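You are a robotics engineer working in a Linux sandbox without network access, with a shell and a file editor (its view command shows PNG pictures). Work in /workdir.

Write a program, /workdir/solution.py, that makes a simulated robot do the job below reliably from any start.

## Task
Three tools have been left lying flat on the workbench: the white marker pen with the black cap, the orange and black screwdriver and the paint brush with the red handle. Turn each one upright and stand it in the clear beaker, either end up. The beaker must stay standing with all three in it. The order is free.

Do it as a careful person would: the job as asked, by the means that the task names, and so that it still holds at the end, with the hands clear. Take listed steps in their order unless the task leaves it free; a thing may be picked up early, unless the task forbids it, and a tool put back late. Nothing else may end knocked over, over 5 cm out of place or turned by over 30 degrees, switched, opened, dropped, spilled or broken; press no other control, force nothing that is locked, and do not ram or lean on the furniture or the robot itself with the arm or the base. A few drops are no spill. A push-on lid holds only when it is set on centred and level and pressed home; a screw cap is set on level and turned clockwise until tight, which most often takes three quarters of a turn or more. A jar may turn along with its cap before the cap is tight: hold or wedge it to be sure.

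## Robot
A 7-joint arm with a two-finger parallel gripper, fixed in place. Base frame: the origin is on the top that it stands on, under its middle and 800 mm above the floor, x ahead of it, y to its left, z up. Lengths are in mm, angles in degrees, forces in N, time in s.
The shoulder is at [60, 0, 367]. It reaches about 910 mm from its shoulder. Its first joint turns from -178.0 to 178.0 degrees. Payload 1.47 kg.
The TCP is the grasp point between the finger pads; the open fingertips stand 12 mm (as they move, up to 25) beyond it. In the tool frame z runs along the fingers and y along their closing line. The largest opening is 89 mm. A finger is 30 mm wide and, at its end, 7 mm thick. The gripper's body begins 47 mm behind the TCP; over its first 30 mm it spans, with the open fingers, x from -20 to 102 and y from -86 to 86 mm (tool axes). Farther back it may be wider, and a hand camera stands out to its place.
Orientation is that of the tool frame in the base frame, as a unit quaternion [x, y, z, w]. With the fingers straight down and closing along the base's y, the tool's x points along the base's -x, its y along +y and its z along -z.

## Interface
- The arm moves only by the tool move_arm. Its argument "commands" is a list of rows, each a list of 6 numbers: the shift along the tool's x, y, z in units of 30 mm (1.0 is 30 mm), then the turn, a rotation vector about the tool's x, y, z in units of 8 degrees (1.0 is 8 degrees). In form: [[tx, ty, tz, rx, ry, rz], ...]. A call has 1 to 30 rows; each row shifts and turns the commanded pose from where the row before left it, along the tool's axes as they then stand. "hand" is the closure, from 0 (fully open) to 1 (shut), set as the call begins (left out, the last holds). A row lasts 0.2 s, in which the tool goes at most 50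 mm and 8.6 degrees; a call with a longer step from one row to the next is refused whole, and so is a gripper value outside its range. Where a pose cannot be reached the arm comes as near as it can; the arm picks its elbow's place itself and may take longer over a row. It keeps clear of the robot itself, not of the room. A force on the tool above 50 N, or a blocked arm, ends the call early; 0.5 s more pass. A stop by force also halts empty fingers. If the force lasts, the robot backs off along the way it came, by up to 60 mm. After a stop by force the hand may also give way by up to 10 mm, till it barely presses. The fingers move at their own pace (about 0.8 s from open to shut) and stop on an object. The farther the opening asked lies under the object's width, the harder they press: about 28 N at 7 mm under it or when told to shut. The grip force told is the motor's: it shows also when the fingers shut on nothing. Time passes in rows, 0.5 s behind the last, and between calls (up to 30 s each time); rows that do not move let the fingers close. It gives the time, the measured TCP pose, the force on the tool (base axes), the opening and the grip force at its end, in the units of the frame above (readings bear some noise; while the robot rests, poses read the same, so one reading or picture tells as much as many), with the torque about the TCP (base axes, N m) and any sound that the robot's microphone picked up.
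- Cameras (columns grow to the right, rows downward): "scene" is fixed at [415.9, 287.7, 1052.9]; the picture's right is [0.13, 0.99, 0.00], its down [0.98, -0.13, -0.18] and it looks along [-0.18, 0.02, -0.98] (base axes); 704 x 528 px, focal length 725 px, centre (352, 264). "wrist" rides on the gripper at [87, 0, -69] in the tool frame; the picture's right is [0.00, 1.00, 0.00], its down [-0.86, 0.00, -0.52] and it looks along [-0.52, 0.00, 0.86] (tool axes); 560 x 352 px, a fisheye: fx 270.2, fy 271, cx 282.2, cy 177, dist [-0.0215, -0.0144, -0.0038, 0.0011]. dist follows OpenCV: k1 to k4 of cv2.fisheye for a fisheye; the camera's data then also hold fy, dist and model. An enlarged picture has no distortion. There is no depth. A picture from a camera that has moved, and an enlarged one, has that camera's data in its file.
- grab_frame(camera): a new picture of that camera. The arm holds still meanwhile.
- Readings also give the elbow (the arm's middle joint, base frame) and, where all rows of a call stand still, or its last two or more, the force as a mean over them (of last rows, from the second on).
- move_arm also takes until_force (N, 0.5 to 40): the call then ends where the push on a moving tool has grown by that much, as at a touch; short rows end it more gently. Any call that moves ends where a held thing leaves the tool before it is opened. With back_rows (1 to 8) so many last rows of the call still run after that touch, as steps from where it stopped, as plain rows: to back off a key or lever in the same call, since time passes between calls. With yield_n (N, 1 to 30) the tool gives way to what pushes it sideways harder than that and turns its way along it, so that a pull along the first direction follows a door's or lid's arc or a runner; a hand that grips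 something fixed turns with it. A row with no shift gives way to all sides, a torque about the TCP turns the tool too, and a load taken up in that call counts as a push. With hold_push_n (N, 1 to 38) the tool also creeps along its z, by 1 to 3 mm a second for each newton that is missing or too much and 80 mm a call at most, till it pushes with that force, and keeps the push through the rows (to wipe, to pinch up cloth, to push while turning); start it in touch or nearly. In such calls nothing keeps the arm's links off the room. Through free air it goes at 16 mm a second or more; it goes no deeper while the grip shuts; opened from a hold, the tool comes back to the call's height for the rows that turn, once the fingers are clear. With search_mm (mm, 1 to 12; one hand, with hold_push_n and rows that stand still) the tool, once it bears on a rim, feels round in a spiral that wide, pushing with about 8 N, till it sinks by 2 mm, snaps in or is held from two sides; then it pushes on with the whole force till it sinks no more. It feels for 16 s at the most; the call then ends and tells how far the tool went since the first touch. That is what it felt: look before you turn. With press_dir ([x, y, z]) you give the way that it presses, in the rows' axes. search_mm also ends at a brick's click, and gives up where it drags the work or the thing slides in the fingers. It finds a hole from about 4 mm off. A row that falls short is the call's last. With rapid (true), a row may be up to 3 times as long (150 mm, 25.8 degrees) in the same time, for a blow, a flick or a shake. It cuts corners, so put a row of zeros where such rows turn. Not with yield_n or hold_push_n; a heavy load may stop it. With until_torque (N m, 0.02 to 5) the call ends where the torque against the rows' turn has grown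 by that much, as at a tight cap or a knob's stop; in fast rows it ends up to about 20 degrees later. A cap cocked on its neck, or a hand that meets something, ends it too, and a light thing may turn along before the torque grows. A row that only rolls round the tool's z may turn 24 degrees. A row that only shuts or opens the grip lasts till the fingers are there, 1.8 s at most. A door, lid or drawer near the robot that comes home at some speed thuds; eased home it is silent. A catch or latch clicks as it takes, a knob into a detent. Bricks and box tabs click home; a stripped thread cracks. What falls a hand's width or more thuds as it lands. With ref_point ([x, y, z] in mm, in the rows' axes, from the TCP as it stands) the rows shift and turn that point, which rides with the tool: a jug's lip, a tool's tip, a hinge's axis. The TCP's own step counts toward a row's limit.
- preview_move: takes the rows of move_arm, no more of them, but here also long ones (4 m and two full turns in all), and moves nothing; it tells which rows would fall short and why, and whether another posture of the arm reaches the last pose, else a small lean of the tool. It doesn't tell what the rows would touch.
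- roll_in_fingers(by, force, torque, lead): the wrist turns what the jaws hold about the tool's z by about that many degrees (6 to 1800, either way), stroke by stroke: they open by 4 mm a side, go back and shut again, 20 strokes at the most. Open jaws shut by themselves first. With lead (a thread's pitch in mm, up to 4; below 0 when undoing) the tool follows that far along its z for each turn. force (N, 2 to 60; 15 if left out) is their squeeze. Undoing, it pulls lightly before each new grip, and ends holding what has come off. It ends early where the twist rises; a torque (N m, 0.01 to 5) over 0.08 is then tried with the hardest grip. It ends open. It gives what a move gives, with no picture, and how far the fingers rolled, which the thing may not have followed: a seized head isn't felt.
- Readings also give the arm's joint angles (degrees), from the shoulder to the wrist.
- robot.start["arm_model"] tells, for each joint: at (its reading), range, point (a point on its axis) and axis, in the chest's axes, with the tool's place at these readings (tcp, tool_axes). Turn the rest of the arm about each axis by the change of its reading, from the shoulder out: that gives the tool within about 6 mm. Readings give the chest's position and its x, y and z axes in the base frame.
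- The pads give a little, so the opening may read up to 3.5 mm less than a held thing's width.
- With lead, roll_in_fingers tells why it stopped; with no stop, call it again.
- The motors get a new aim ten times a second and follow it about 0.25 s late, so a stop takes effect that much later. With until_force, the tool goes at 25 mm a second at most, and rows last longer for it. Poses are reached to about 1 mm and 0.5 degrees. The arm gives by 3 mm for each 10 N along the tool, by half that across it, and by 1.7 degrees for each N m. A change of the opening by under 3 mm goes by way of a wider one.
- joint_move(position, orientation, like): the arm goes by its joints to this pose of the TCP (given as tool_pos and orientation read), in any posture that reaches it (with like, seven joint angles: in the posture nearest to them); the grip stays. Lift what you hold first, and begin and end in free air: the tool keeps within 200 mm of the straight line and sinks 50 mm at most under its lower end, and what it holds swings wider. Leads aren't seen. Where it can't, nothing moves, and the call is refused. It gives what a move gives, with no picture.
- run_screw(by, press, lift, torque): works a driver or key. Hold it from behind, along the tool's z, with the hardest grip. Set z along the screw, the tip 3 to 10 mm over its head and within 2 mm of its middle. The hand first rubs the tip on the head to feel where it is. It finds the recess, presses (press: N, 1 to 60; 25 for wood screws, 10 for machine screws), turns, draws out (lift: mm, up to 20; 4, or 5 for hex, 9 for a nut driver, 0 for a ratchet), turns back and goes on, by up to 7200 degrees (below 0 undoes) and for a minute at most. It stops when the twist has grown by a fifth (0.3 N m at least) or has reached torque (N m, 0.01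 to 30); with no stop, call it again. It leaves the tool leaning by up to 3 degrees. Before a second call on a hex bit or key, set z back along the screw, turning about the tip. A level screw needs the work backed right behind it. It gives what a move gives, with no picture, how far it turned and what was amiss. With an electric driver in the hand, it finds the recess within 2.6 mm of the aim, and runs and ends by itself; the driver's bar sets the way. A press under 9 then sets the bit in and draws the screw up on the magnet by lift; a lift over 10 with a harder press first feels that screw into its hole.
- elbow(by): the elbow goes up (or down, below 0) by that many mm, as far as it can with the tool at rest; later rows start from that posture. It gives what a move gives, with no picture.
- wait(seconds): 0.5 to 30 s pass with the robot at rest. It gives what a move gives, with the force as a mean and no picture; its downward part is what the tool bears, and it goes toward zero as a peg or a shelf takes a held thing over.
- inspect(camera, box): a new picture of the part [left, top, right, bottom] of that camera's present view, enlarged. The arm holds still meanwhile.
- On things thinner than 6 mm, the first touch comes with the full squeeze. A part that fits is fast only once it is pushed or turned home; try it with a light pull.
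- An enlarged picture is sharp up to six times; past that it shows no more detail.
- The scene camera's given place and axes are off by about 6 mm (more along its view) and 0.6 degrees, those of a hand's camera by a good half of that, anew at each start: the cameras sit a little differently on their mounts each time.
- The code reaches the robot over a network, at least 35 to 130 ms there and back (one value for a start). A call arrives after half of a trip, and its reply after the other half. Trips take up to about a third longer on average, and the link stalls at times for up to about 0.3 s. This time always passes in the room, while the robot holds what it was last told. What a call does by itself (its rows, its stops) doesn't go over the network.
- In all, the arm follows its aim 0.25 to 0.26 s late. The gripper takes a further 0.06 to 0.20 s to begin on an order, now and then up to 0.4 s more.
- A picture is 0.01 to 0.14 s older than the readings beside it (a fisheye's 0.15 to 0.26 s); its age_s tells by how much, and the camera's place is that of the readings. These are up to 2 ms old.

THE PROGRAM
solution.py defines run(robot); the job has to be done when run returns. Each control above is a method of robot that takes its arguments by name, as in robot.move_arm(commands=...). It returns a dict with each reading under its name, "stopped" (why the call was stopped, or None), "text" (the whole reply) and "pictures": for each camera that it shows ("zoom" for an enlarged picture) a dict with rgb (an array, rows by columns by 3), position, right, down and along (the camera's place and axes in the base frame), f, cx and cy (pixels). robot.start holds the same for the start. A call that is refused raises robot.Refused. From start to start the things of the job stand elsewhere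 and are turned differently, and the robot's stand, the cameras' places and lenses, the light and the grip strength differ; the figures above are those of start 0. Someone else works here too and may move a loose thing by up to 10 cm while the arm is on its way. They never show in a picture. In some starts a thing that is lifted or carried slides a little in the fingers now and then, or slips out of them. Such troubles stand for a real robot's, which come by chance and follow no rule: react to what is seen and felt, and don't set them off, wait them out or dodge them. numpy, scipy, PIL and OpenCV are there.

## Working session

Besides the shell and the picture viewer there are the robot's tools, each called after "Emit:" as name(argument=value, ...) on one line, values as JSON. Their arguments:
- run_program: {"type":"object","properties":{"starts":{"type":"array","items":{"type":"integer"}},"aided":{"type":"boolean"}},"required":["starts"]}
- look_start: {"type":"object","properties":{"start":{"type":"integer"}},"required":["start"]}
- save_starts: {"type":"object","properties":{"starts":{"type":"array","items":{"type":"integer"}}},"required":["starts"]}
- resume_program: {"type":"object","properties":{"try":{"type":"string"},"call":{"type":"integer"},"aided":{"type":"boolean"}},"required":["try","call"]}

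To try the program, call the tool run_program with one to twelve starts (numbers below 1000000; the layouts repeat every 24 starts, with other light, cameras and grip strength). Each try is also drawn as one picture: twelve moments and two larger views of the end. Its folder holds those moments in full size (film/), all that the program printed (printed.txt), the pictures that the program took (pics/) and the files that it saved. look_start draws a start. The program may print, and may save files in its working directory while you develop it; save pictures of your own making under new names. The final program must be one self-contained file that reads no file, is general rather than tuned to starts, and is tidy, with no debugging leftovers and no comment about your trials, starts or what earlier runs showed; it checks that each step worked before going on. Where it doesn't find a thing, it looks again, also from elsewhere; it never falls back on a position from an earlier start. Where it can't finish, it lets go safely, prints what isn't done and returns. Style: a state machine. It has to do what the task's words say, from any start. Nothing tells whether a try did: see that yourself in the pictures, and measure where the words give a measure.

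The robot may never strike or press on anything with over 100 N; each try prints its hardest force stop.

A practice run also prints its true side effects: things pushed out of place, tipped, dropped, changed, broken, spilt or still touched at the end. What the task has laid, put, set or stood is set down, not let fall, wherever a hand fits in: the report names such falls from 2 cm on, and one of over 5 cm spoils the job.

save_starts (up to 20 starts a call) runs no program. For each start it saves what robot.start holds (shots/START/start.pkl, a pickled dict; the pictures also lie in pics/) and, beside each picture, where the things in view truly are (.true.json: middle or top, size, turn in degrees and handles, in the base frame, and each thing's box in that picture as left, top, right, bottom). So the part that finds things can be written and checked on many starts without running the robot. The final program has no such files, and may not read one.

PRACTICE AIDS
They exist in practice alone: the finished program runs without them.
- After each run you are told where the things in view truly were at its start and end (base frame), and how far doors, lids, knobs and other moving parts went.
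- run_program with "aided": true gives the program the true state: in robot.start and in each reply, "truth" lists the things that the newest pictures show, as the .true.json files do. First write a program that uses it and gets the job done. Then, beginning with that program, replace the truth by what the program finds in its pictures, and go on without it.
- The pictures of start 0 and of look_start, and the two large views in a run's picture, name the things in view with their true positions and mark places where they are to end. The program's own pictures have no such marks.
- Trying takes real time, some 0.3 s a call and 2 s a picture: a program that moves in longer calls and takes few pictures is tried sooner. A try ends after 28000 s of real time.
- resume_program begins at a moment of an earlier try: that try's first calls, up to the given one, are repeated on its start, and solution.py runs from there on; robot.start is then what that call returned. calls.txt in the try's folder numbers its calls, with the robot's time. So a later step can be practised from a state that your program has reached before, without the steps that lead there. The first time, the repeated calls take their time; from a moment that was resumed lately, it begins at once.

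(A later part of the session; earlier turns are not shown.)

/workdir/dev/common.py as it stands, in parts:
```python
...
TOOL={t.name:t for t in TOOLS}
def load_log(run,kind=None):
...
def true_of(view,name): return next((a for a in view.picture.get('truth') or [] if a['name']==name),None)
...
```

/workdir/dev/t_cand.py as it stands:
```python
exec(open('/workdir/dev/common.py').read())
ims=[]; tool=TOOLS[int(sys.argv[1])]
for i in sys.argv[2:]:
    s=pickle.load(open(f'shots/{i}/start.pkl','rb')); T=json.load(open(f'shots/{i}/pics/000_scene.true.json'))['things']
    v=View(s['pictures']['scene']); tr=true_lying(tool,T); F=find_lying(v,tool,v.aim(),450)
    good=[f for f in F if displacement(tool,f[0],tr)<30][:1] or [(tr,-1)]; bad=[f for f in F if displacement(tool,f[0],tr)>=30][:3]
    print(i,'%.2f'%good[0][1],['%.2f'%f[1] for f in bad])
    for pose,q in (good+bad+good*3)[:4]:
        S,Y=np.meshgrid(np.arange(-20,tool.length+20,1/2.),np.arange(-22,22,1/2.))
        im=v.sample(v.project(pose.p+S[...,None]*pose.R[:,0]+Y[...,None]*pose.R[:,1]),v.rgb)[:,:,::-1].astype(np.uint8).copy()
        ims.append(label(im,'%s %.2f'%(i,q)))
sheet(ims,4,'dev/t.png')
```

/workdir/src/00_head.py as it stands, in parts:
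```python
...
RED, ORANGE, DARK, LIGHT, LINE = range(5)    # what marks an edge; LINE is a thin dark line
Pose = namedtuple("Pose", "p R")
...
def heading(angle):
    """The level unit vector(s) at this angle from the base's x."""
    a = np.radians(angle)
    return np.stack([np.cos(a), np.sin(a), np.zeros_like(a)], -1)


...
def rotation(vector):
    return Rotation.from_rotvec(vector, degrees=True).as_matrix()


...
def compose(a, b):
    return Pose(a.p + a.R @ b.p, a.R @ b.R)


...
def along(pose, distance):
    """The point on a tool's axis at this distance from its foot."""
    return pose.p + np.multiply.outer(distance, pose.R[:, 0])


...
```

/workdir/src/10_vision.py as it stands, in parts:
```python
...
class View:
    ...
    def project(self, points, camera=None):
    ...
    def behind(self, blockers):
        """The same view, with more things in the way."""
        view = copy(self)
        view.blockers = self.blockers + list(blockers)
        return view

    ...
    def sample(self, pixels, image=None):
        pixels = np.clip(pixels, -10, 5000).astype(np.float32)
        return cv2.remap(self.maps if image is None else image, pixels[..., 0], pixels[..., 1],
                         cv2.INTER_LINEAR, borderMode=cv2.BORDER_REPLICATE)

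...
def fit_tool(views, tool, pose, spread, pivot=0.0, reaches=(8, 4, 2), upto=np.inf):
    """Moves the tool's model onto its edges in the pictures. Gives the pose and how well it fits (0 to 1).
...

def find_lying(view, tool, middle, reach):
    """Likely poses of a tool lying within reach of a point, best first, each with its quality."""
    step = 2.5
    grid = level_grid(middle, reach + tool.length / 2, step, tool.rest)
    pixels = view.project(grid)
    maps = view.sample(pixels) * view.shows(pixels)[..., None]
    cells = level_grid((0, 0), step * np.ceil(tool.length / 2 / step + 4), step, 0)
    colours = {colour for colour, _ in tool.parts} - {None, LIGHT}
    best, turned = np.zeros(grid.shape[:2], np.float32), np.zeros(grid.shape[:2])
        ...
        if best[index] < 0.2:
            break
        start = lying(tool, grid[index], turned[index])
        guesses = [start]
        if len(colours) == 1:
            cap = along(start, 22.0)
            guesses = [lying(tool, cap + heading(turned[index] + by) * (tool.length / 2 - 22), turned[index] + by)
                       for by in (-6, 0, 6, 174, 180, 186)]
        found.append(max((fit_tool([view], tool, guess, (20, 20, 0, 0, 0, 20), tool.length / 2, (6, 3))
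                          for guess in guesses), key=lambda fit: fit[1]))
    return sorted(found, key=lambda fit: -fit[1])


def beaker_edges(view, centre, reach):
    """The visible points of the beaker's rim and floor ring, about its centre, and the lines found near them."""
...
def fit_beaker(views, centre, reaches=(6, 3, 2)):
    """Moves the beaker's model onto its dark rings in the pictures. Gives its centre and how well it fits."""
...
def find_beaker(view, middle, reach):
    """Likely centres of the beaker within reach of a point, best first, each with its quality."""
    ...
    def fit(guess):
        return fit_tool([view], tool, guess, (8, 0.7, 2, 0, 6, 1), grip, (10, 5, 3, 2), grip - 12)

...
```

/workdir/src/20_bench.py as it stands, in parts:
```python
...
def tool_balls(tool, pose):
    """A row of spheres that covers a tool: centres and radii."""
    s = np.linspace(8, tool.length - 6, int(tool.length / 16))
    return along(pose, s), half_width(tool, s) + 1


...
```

View /workdir/dev/t.png

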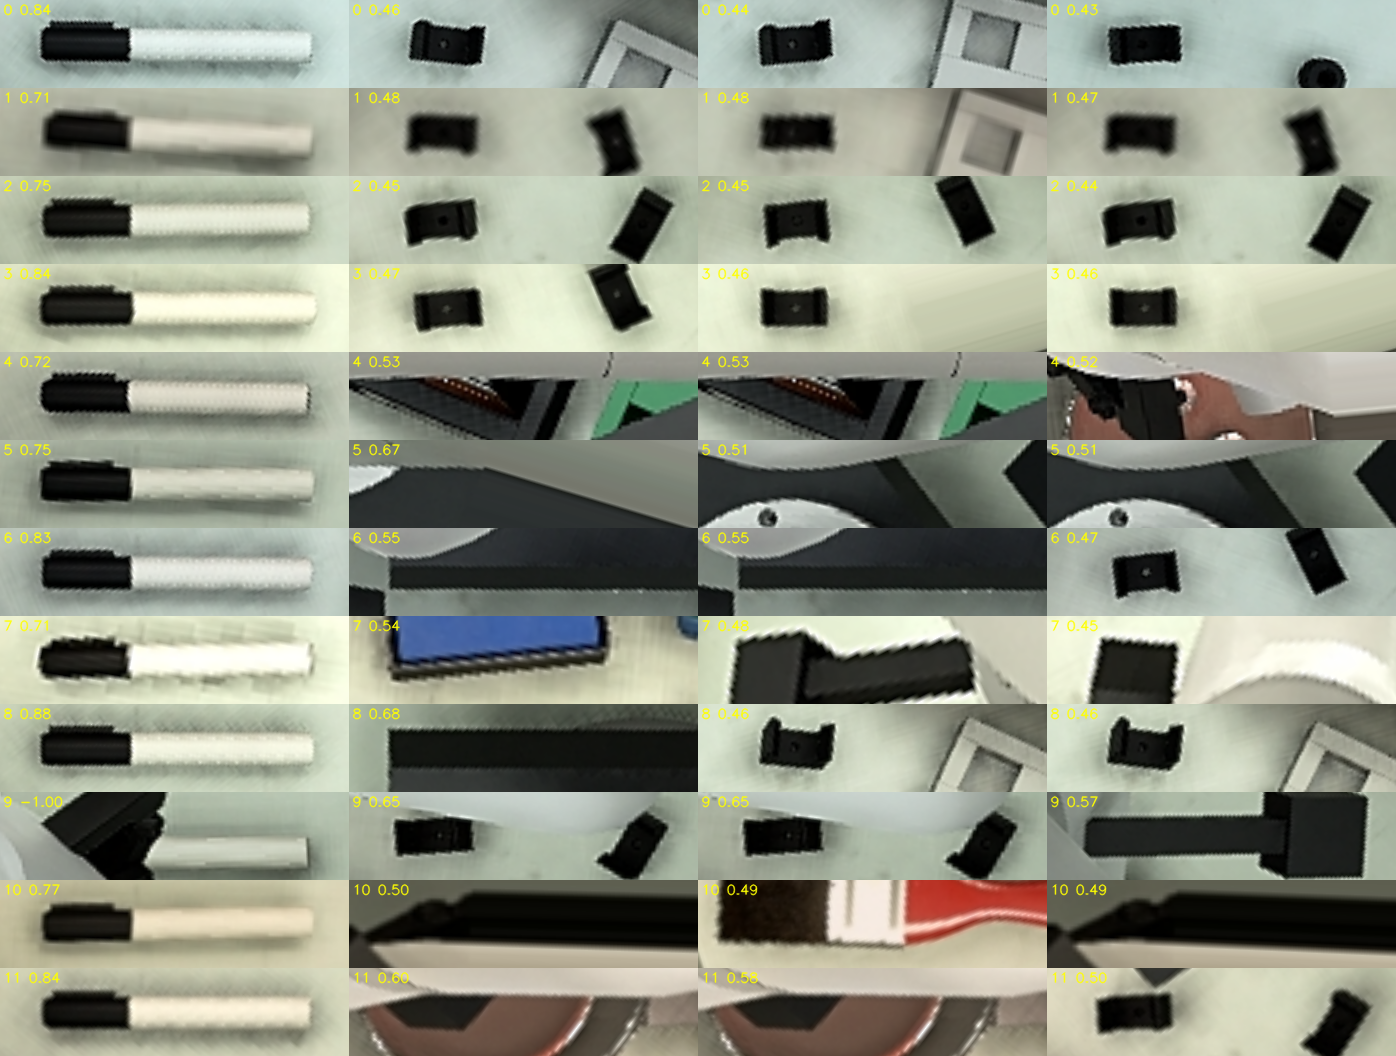

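```bash
cd /workdir; python - <<'E'
p='src/10_vision.py'; s=open(p).read()
def rep(a,b,n=1):
    global s
    assert s.count(a)>=1,a
    s=s.replace(a,b)
rep('''def find_lying(view''','''def fit_lying(view, tool, guess, reaches):
    """As fit_tool, for a tool on the bench, where a light part must also stand out from its own shadow."""
    pose, quality = fit_tool([view], tool, guess, (20, 20, 0, 0, 0, 15), tool.length / 2, reaches)
    for rings in (rings for colour, rings in tool.parts if colour == LIGHT):
        axis = along(pose, np.linspace(rings[0][0] + 5, rings[-1][0] - 5, 20))
        lines = axis + np.outer([-10, 0, 10], pose.R[:, 1])[:, None]
        left, middle, right = view.sample(view.project(lines))[..., LIGHT]
        quality *= min(0.4 + np.mean(middle > np.maximum(left, right) + 0.03), 1)
    return pose, quality


def find_lying(view''')
rep('''        found.append(max((fit_tool([view], tool, guess, (20, 20, 0, 0, 0, 20), tool.length / 2, (6, 3))
                          for guess in guesses), key=lambda fit: fit[1]))
''','''        found.append(max((fit_lying(view, tool, guess, (6, 3)) for guess in guesses), key=lambda fit: fit[1]))
''')
open(p,'w').write(s)
E
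python dev/t_cand.py 1 0 1 2 3 4 5 6 7 8 9 10 11
cat > dev/t_beak.py <<'E'
exec(open('/workdir/dev/common.py').read())
C=pickle.load(open('dev/corr.pkl','rb')); rnd=np.random.default_rng(1)
for run in sys.argv[1:]:
  L=load_log(run,'beaker')+[e for e in load_log(run,'held')]
  for e in sorted(L,key=lambda e:e['views'][0].picture['n']):
    v=e['views'][0]; t=true_of(v,'lab beaker')
    if t is None: continue
    if run in C and 'zoom' in v.file: c=C[run]; v.camera=compose(v.nominal,Pose(c[:3],rotation(c[3:])))
    b=np.array(t['centre'],float)*[1,1,0]+2*heading(float(t['yaw']))
    if e['kind']=='held': v=v.behind([tool_balls(TOOL[e['tool']],compose(Pose(*e['hand']),Pose(*e['result'])))])
    c,q=fit_beaker([v],b,(8,4,2)); F=find_beaker(v,b+np.r_[rnd.uniform(-60,60,2),0],130)
    off=max(fit_beaker([v],b+d*heading(float(a)),(8,4,2))[1]*(np.linalg.norm(fit_beaker([v],b+d*heading(float(a)),(8,4,2))[0]-c)>6) for d in (15,30) for a in range(0,360,45))
    E=beaker_edges(v,b,2)
    print(v.file[5:15],v.file[-14:-4],'%-6s'%e['kind'],'n',E and len(E[0]),'track',(c-b)[:2],'%.2f'%q,'find',F and ((F[0][0]-b)[:2],round(F[0][1],2)),'other %.2f'%max([f[1] for f in F if np.linalg.norm(f[0]-c)>8]+[0]),'off %.2f'%off)
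E
python dev/t_beak.py runs/008_start{0,4,8}
```

```text
0 0.84 ['0.32', '0.28', '0.17']
1 0.71 ['0.33', '0.32', '0.32']
2 0.75 ['0.18', '0.18', '0.18']
3 0.84 ['0.19', '0.19', '0.18']
4 0.72 ['0.27', '0.26', '0.24']
5 0.76 ['0.50', '0.30', '0.26']
6 0.84 ['0.33', '0.27', '0.19']
7 0.71 ['0.45', '0.44', '0.23']
8 0.88 ['0.28', '0.27', '0.26']
9 -1.00 ['0.33', '0.29', '0.28']
10 0.77 ['0.39', '0.37', '0.22']
11 0.84 ['0.32', '0.32', '0.25']
008_start0 /002_scene beaker n 150 track [ 5.97 -1.68] 0.80 find (array([ 5.96, -1.68]), 0.8) other 0.13 off 0.19
008_start0 s/006_zoom beaker n 150 track [-0.68 -1.55] 0.96 find (array([-0.68, -1.55]), 0.96) other 0.15 off 0.15
008_start0 s/010_zoom beaker n 150 track [-0.51 -1.23] 0.81 find (array([-0.51, -1.23]), 0.81) other 0.12 off 0.13
008_start0 s/015_zoom beaker n 150 track [-0.77 -1.49] 0.96 find (array([-0.77, -1.49]), 0.96) other 0.18 off 0.15
008_start0 /018_scene beaker n 150 track [-0.8  -1.18] 0.80 find (array([-0.8 , -1.18]), 0.8) other 0.16 off 0.16
008_start0 /046_scene beaker n 150 track [-0.81 -1.18] 0.81 find (array([-0.81, -1.18]), 0.8) other 0.15 off 0.16
008_start0 /056_scene beaker n 150 track [-0.8  -1.18] 0.80 find (array([-0.8 , -1.18]), 0.81) other 0.12 off 0.16
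008_start0 s/074_zoom held   n 33 track [-0.19 -3.3 ] 0.43 find (array([ 137.41, -126.54]), 0.21) other 0.21 off 0.27
008_start0 s/079_zoom beaker n 150 track [-0.65 -1.45] 0.74 find (array([-0.64, -1.45]), 0.74) other 0.15 off 0.14
008_start0 s/079_zoom held   n 150 track [-0.65 -1.45] 0.74 find (array([-0.64, -1.45]), 0.74) other 0.15 off 0.14
008_start0 s/083_zoom held   n 124 track [-0.39 -0.97] 0.79 find (array([-0.39, -0.97]), 0.79) other 0.19 off 0.17
008_start0 s/091_zoom held   n 119 track [-0.02 -1.32] 0.71 find (array([-0.02, -1.32]), 0.71) other 0.18 off 0.25
008_start0 s/102_zoom beaker n 150 track [-1.92 -0.88] 0.44 find (array([-1.93, -0.86]), 0.43) other 0.30 off 0.18
008_start0 s/105_zoom beaker n 150 track [-1.88 -0.95] 0.55 find (array([-1.88, -0.95]), 0.55) other 0.16 off 0.11
008_start0 /109_scene beaker n 150 track [-1.93 -0.2 ] 0.62 find (array([-1.93, -0.2 ]), 0.62) other 0.22 off 0.25
008_start0 s/126_zoom held   n 77 track [9.58 2.16] 0.11 find (array([91.77, 21.81]), 0.32) other 0.32 off 0.30
008_start0 s/129_zoom beaker n 150 track [-1.75 -0.6 ] 0.56 find (array([-1.74, -0.61]), 0.56) other 0.19 off 0.20
008_start0 s/129_zoom held   n 150 track [-1.75 -0.6 ] 0.56 find (array([-1.74, -0.61]), 0.56) other 0.22 off 0.18
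008_start0 s/133_zoom held   n 101 track [-1.11 -0.55] 0.52 find (array([-1.11, -0.55]), 0.5) other 0.17 off 0.18
008_start0 s/139_zoom held   n 125 track [-1.97 -0.55] 0.55 find (array([ 97.5 , -62.85]), 0.62) other 0.62 off 0.33
008_start0 s/148_zoom beaker n 150 track [-1.2  -1.35] 0.35 find (array([-1.2 , -1.36]), 0.35) other 0.16 off 0.20
008_start0 s/151_zoom beaker n 150 track [-0.79 -0.98] 0.47 find (array([-0.79, -0.98]), 0.47) other 0.12 off 0.09
008_start0 /154_scene beaker n 150 track [-1.55 -0.68] 0.48 find (array([-1.55, -0.68]), 0.48) other 0.20 off 0.20
008_start0 s/169_zoom held   n 40 track [-0.37 -0.76] 0.57 find (array([-0.39, -0.77]), 0.57) other 0.12 off 0.29
008_start0 s/174_zoom beaker n 150 track [-1.33 -1.34] 0.49 find (array([-1.33, -1.35]), 0.49) other 0.19 off 0.17
008_start0 s/174_zoom held   n 150 track [-1.33 -1.34] 0.49 find (array([-1.33, -1.35]), 0.49) other 0.21 off 0.18
008_start0 s/177_zoom held   n 83 track [-0.83 -0.95] 0.56 find (array([-0.83, -0.95]), 0.56) other 0.14 off 0.19
008_start0 s/186_zoom held   n 106 track [-1.31 -1.21] 0.54 find (array([-1.24, -1.16]), 0.53) other 0.20 off 0.20
008_start0 s/195_zoom beaker n 150 track [-0.71 -0.81] 0.22 find (array([-0.85, -0.54]), 0.22) other 0.16 off 0.20
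008_start0 s/198_zoom beaker n 150 track [-1.44 -4.31] 0.29 find (array([-1.44, -4.33]), 0.29) other 0.13 off 0.17
008_start4 /002_scene beaker n 150 track [12.62  1.99] 0.70 find (array([12.62,  1.99]), 0.69) other 0.18 off 0.16
008_start4 s/006_zoom beaker n 150 track [-0.5   0.31] 0.96 find (array([-0.5 ,  0.31]), 0.96) other 0.18 off 0.18
008_start4 s/010_zoom beaker n 150 track [ 0.03 -0.17] 0.69 find (array([ 0.03, -0.16]), 0.69) other 0.27 off 0.16
008_start4 s/013_zoom beaker n 150 track [-0.38  0.41] 0.96 find (array([-0.38,  0.41]), 0.96) other 0.18 off 0.15
008_start4 /017_scene beaker n 150 track [-0.43  0.21] 0.69 find (array([-0.43,  0.22]), 0.68) other 0.14 off 0.15
008_start4 /030_scene beaker n 150 track [-0.46  0.22] 0.71 find (array([-0.46,  0.23]), 0.7) other 0.17 off 0.15
008_start4 s/048_zoom held   n 147 track [-0.85  0.59] 0.70 find (array([-0.85,  0.59]), 0.71) other 0.27 off 0.22
008_start4 s/053_zoom beaker n 135 track [-0.01  0.45] 0.65 find (array([-0.02,  0.45]), 0.65) other 0.26 off 0.24
008_start4 s/053_zoom held   n 132 track [-0.01  0.45] 0.65 find (array([-0.02,  0.44]), 0.65) other 0.29 off 0.24
008_start4 s/057_zoom held   n 42 track [-2.26  1.45] 0.78 find (array([-2.32,  1.49]), 0.77) other 0.22 off 0.36
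008_start4 s/065_zoom held   n 119 track [0.03 0.43] 0.49 find (array([0.01, 0.42]), 0.49) other 0.46 off 0.27
008_start4 s/075_zoom beaker n 150 track [-0.94  0.59] 0.54 find (array([-0.94,  0.59]), 0.54) other 0.16 off 0.10
008_start4 s/078_zoom beaker n 150 track [-0.87  0.33] 0.48 find (array([-0.87,  0.32]), 0.48) other 0.24 off 0.20
008_start4 /017_scene beaker n 150 track [-0.43  0.21] 0.69 find (array([-0.43,  0.21]), 0.68) other 0.12 off 0.15
008_start4 s/098_zoom held   n 60 track [ 0.75 -0.75] 0.80 find (array([ 0.74, -0.76]), 0.8) other 0.37 off 0.38
008_start4 s/102_zoom beaker n 150 track [-0.76  0.55] 0.62 find (array([-0.76,  0.55]), 0.63) other 0.18 off 0.14
008_start4 s/102_zoom held   n 150 track [-0.76  0.55] 0.62 find (array([-0.76,  0.55]), 0.63) other 0.24 off 0.12
008_start4 s/105_zoom held   n 99 track [-0.3  -0.23] 0.52 find (array([-0.32, -0.21]), 0.5) other 0.24 off 0.17
008_start4 s/114_zoom held   n 136 track [-0.8   0.21] 0.36 find (array([-0.8 ,  0.21]), 0.36) other 0.34 off 0.33
008_start4 s/123_zoom beaker n 150 track [-1.09 -0.07] 0.49 find (array([-1.09, -0.08]), 0.49) other 0.21 off 0.12
008_start4 s/128_zoom beaker n 150 track [-0.88 -0.15] 0.41 find (array([-0.88, -0.15]), 0.41) other 0.22 off 0.23
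008_start4 /130_scene beaker n 150 track [-0.89  0.11] 0.34 find (array([-0.89,  0.11]), 0.34) other 0.20 off 0.22
008_start4 s/146_zoom held   n None track [0. 0.] 0.00 find (array([ 158.6 , -106.89]), 0.25) other 0.25 off 0.00
008_start4 s/150_zoom beaker n 150 track [0.12 0.31] 0.53 find (array([0.12, 0.32]), 0.53) other 0.23 off 0.20
008_start4 s/150_zoom held   n 150 track [0.12 0.31] 0.53 find (array([0.12, 0.31]), 0.53) other 0.21 off 0.18
008_start4 s/153_zoom held   n 84 track [-0.11  0.18] 0.56 find (array([-0.11,  0.17]), 0.57) other 0.23 off 0.28
008_start4 s/161_zoom held   n 110 track [0.13 0.2 ] 0.57 find (array([0.2 , 0.15]), 0.58) other 0.31 off 0.32
008_start4 s/171_zoom beaker n 150 track [ 0.23 -0.54] 0.26 find (array([-124.25,   23.16]), 0.3) other 0.30 off 0.20
008_start4 s/174_zoom beaker n 150 track [-0.68  1.25] 0.21 find (array([-142.87,  132.56]), 0.28) other 0.28 off 0.20
008_start8 /002_scene beaker n 150 track [3.48 3.39] 0.72 find (array([3.48, 3.39]), 0.72) other 0.15 off 0.16
008_start8 s/006_zoom beaker n 150 track [-2.14 -0.59] 0.97 find (array([-2.14, -0.59]), 0.97) other 0.18 off 0.15
008_start8 s/010_zoom beaker n 150 track [-1.53 -0.42] 0.78 find (array([-1.53, -0.43]), 0.78) other 0.16 off 0.10
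008_start8 s/013_zoom beaker n 150 track [-1.83 -0.68] 0.97 find (array([-1.83, -0.68]), 0.97) other 0.17 off 0.15
008_start8 /017_scene beaker n 150 track [-2.36 -0.16] 0.72 find (array([-2.36, -0.16]), 0.72) other 0.15 off 0.16
008_start8 s/036_zoom held   n None track [0. 0.] 0.00 find (array([-146.34,   32.46]), 0.16) other 0.16 off 0.00
008_start8 s/040_zoom beaker n 150 track [-1.82  0.04] 0.78 find (array([-1.82,  0.05]), 0.77) other 0.22 off 0.15
008_start8 s/040_zoom held   n 150 track [-1.82  0.04] 0.78 find (array([-1.82,  0.05]), 0.77) other 0.27 off 0.15
008_start8 s/044_zoom held   n 58 track [-1.4  -0.26] 0.77 find (array([-1.37, -0.28]), 0.78) other 0.20 off 0.15
008_start8 s/050_zoom held   n 118 track [-1.3  -0.15] 0.62 find (array([-1.3 , -0.15]), 0.62) other 0.21 off 0.26
008_start8 s/060_zoom beaker n 150 track [-2.22 -0.61] 0.42 find (array([-2.22, -0.62]), 0.42) other 0.19 off 0.23
008_start8 s/064_zoom beaker n 150 track [-3.14 -0.33] 0.55 find (array([-3.14, -0.33]), 0.55) other 0.29 off 0.16
008_start8 /066_scene beaker n 150 track [-2.62 -0.3 ] 0.45 find (array([-2.62, -0.3 ]), 0.45) other 0.14 off 0.17
008_start8 s/083_zoom held   n 93 track [-0.94 -0.23] 0.65 find (array([-0.94, -0.23]), 0.66) other 0.21 off 0.17
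008_start8 s/087_zoom beaker n 150 track [-2.12 -0.84] 0.50 find (array([-2.11, -0.83]), 0.5) other 0.20 off 0.17
008_start8 s/087_zoom held   n 150 track [-2.12 -0.84] 0.50 find (array([-2.11, -0.83]), 0.5) other 0.20 off 0.17
008_start8 s/090_zoom held   n 103 track [-1.47 -0.7 ] 0.52 find (array([-1.46, -0.71]), 0.52) other 0.16 off 0.16
008_start8 s/099_zoom held   n 130 track [-1.48 -0.45] 0.52 find (array([-1.49, -0.43]), 0.52) other 0.25 off 0.20
008_start8 s/108_zoom beaker n 150 track [-1.07 -1.29] 0.28 find (array([-1.06, -1.28]), 0.28) other 0.16 off 0.20
008_start8 s/112_zoom beaker n 150 track [-0.98  0.14] 0.41 find (array([-0.97,  0.13]), 0.41) other 0.27 off 0.19
008_start8 /115_scene beaker n 150 track [-2.04 -0.49] 0.42 find (array([-2.05, -0.5 ]), 0.42) other 0.19 off 0.18
008_start8 /126_scene beaker n 150 track [-2.04 -0.49] 0.42 find (array([-2.04, -0.49]), 0.42) other 0.19 off 0.18
008_start8 /137_scene beaker n 150 track [-2.04 -0.49] 0.42 find (array([-2.05, -0.5 ]), 0.42) other 0.14 off 0.19
008_start8 s/153_zoom held   n None track [0. 0.] 0.00 find (array([ 176.38, -158.29]), 0.16) other 0.16 off 0.00
008_start8 s/157_zoom beaker n 116 track [-0.93 -0.46] 0.35 find (array([-0.93, -0.49]), 0.36) other 0.32 off 0.17
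008_start8 s/157_zoom held   n 116 track [-0.93 -0.46] 0.35 find (array([-0.93, -0.47]), 0.35) other 0.31 off 0.19
008_start8 s/160_zoom held   n 47 track [-0.74 -0.76] 0.80 find (array([-0.7 , -0.57]), 0.79) other 0.23 off 0.22
008_start8 s/168_zoom held   n 114 track [-1.13 -0.56] 0.49 find (array([-1.14, -0.52]), 0.49) other 0.23 off 0.35
008_start8 s/177_zoom beaker n 150 track [-2.   -0.33] 0.31 find (array([-2.02, -0.34]), 0.31) other 0.14 off 0.16
008_start8 s/180_zoom beaker n 150 track [-0.33  0.8 ] 0.20 find (array([-0.29,  0.53]), 0.23) other 0.15 off 0.17
```

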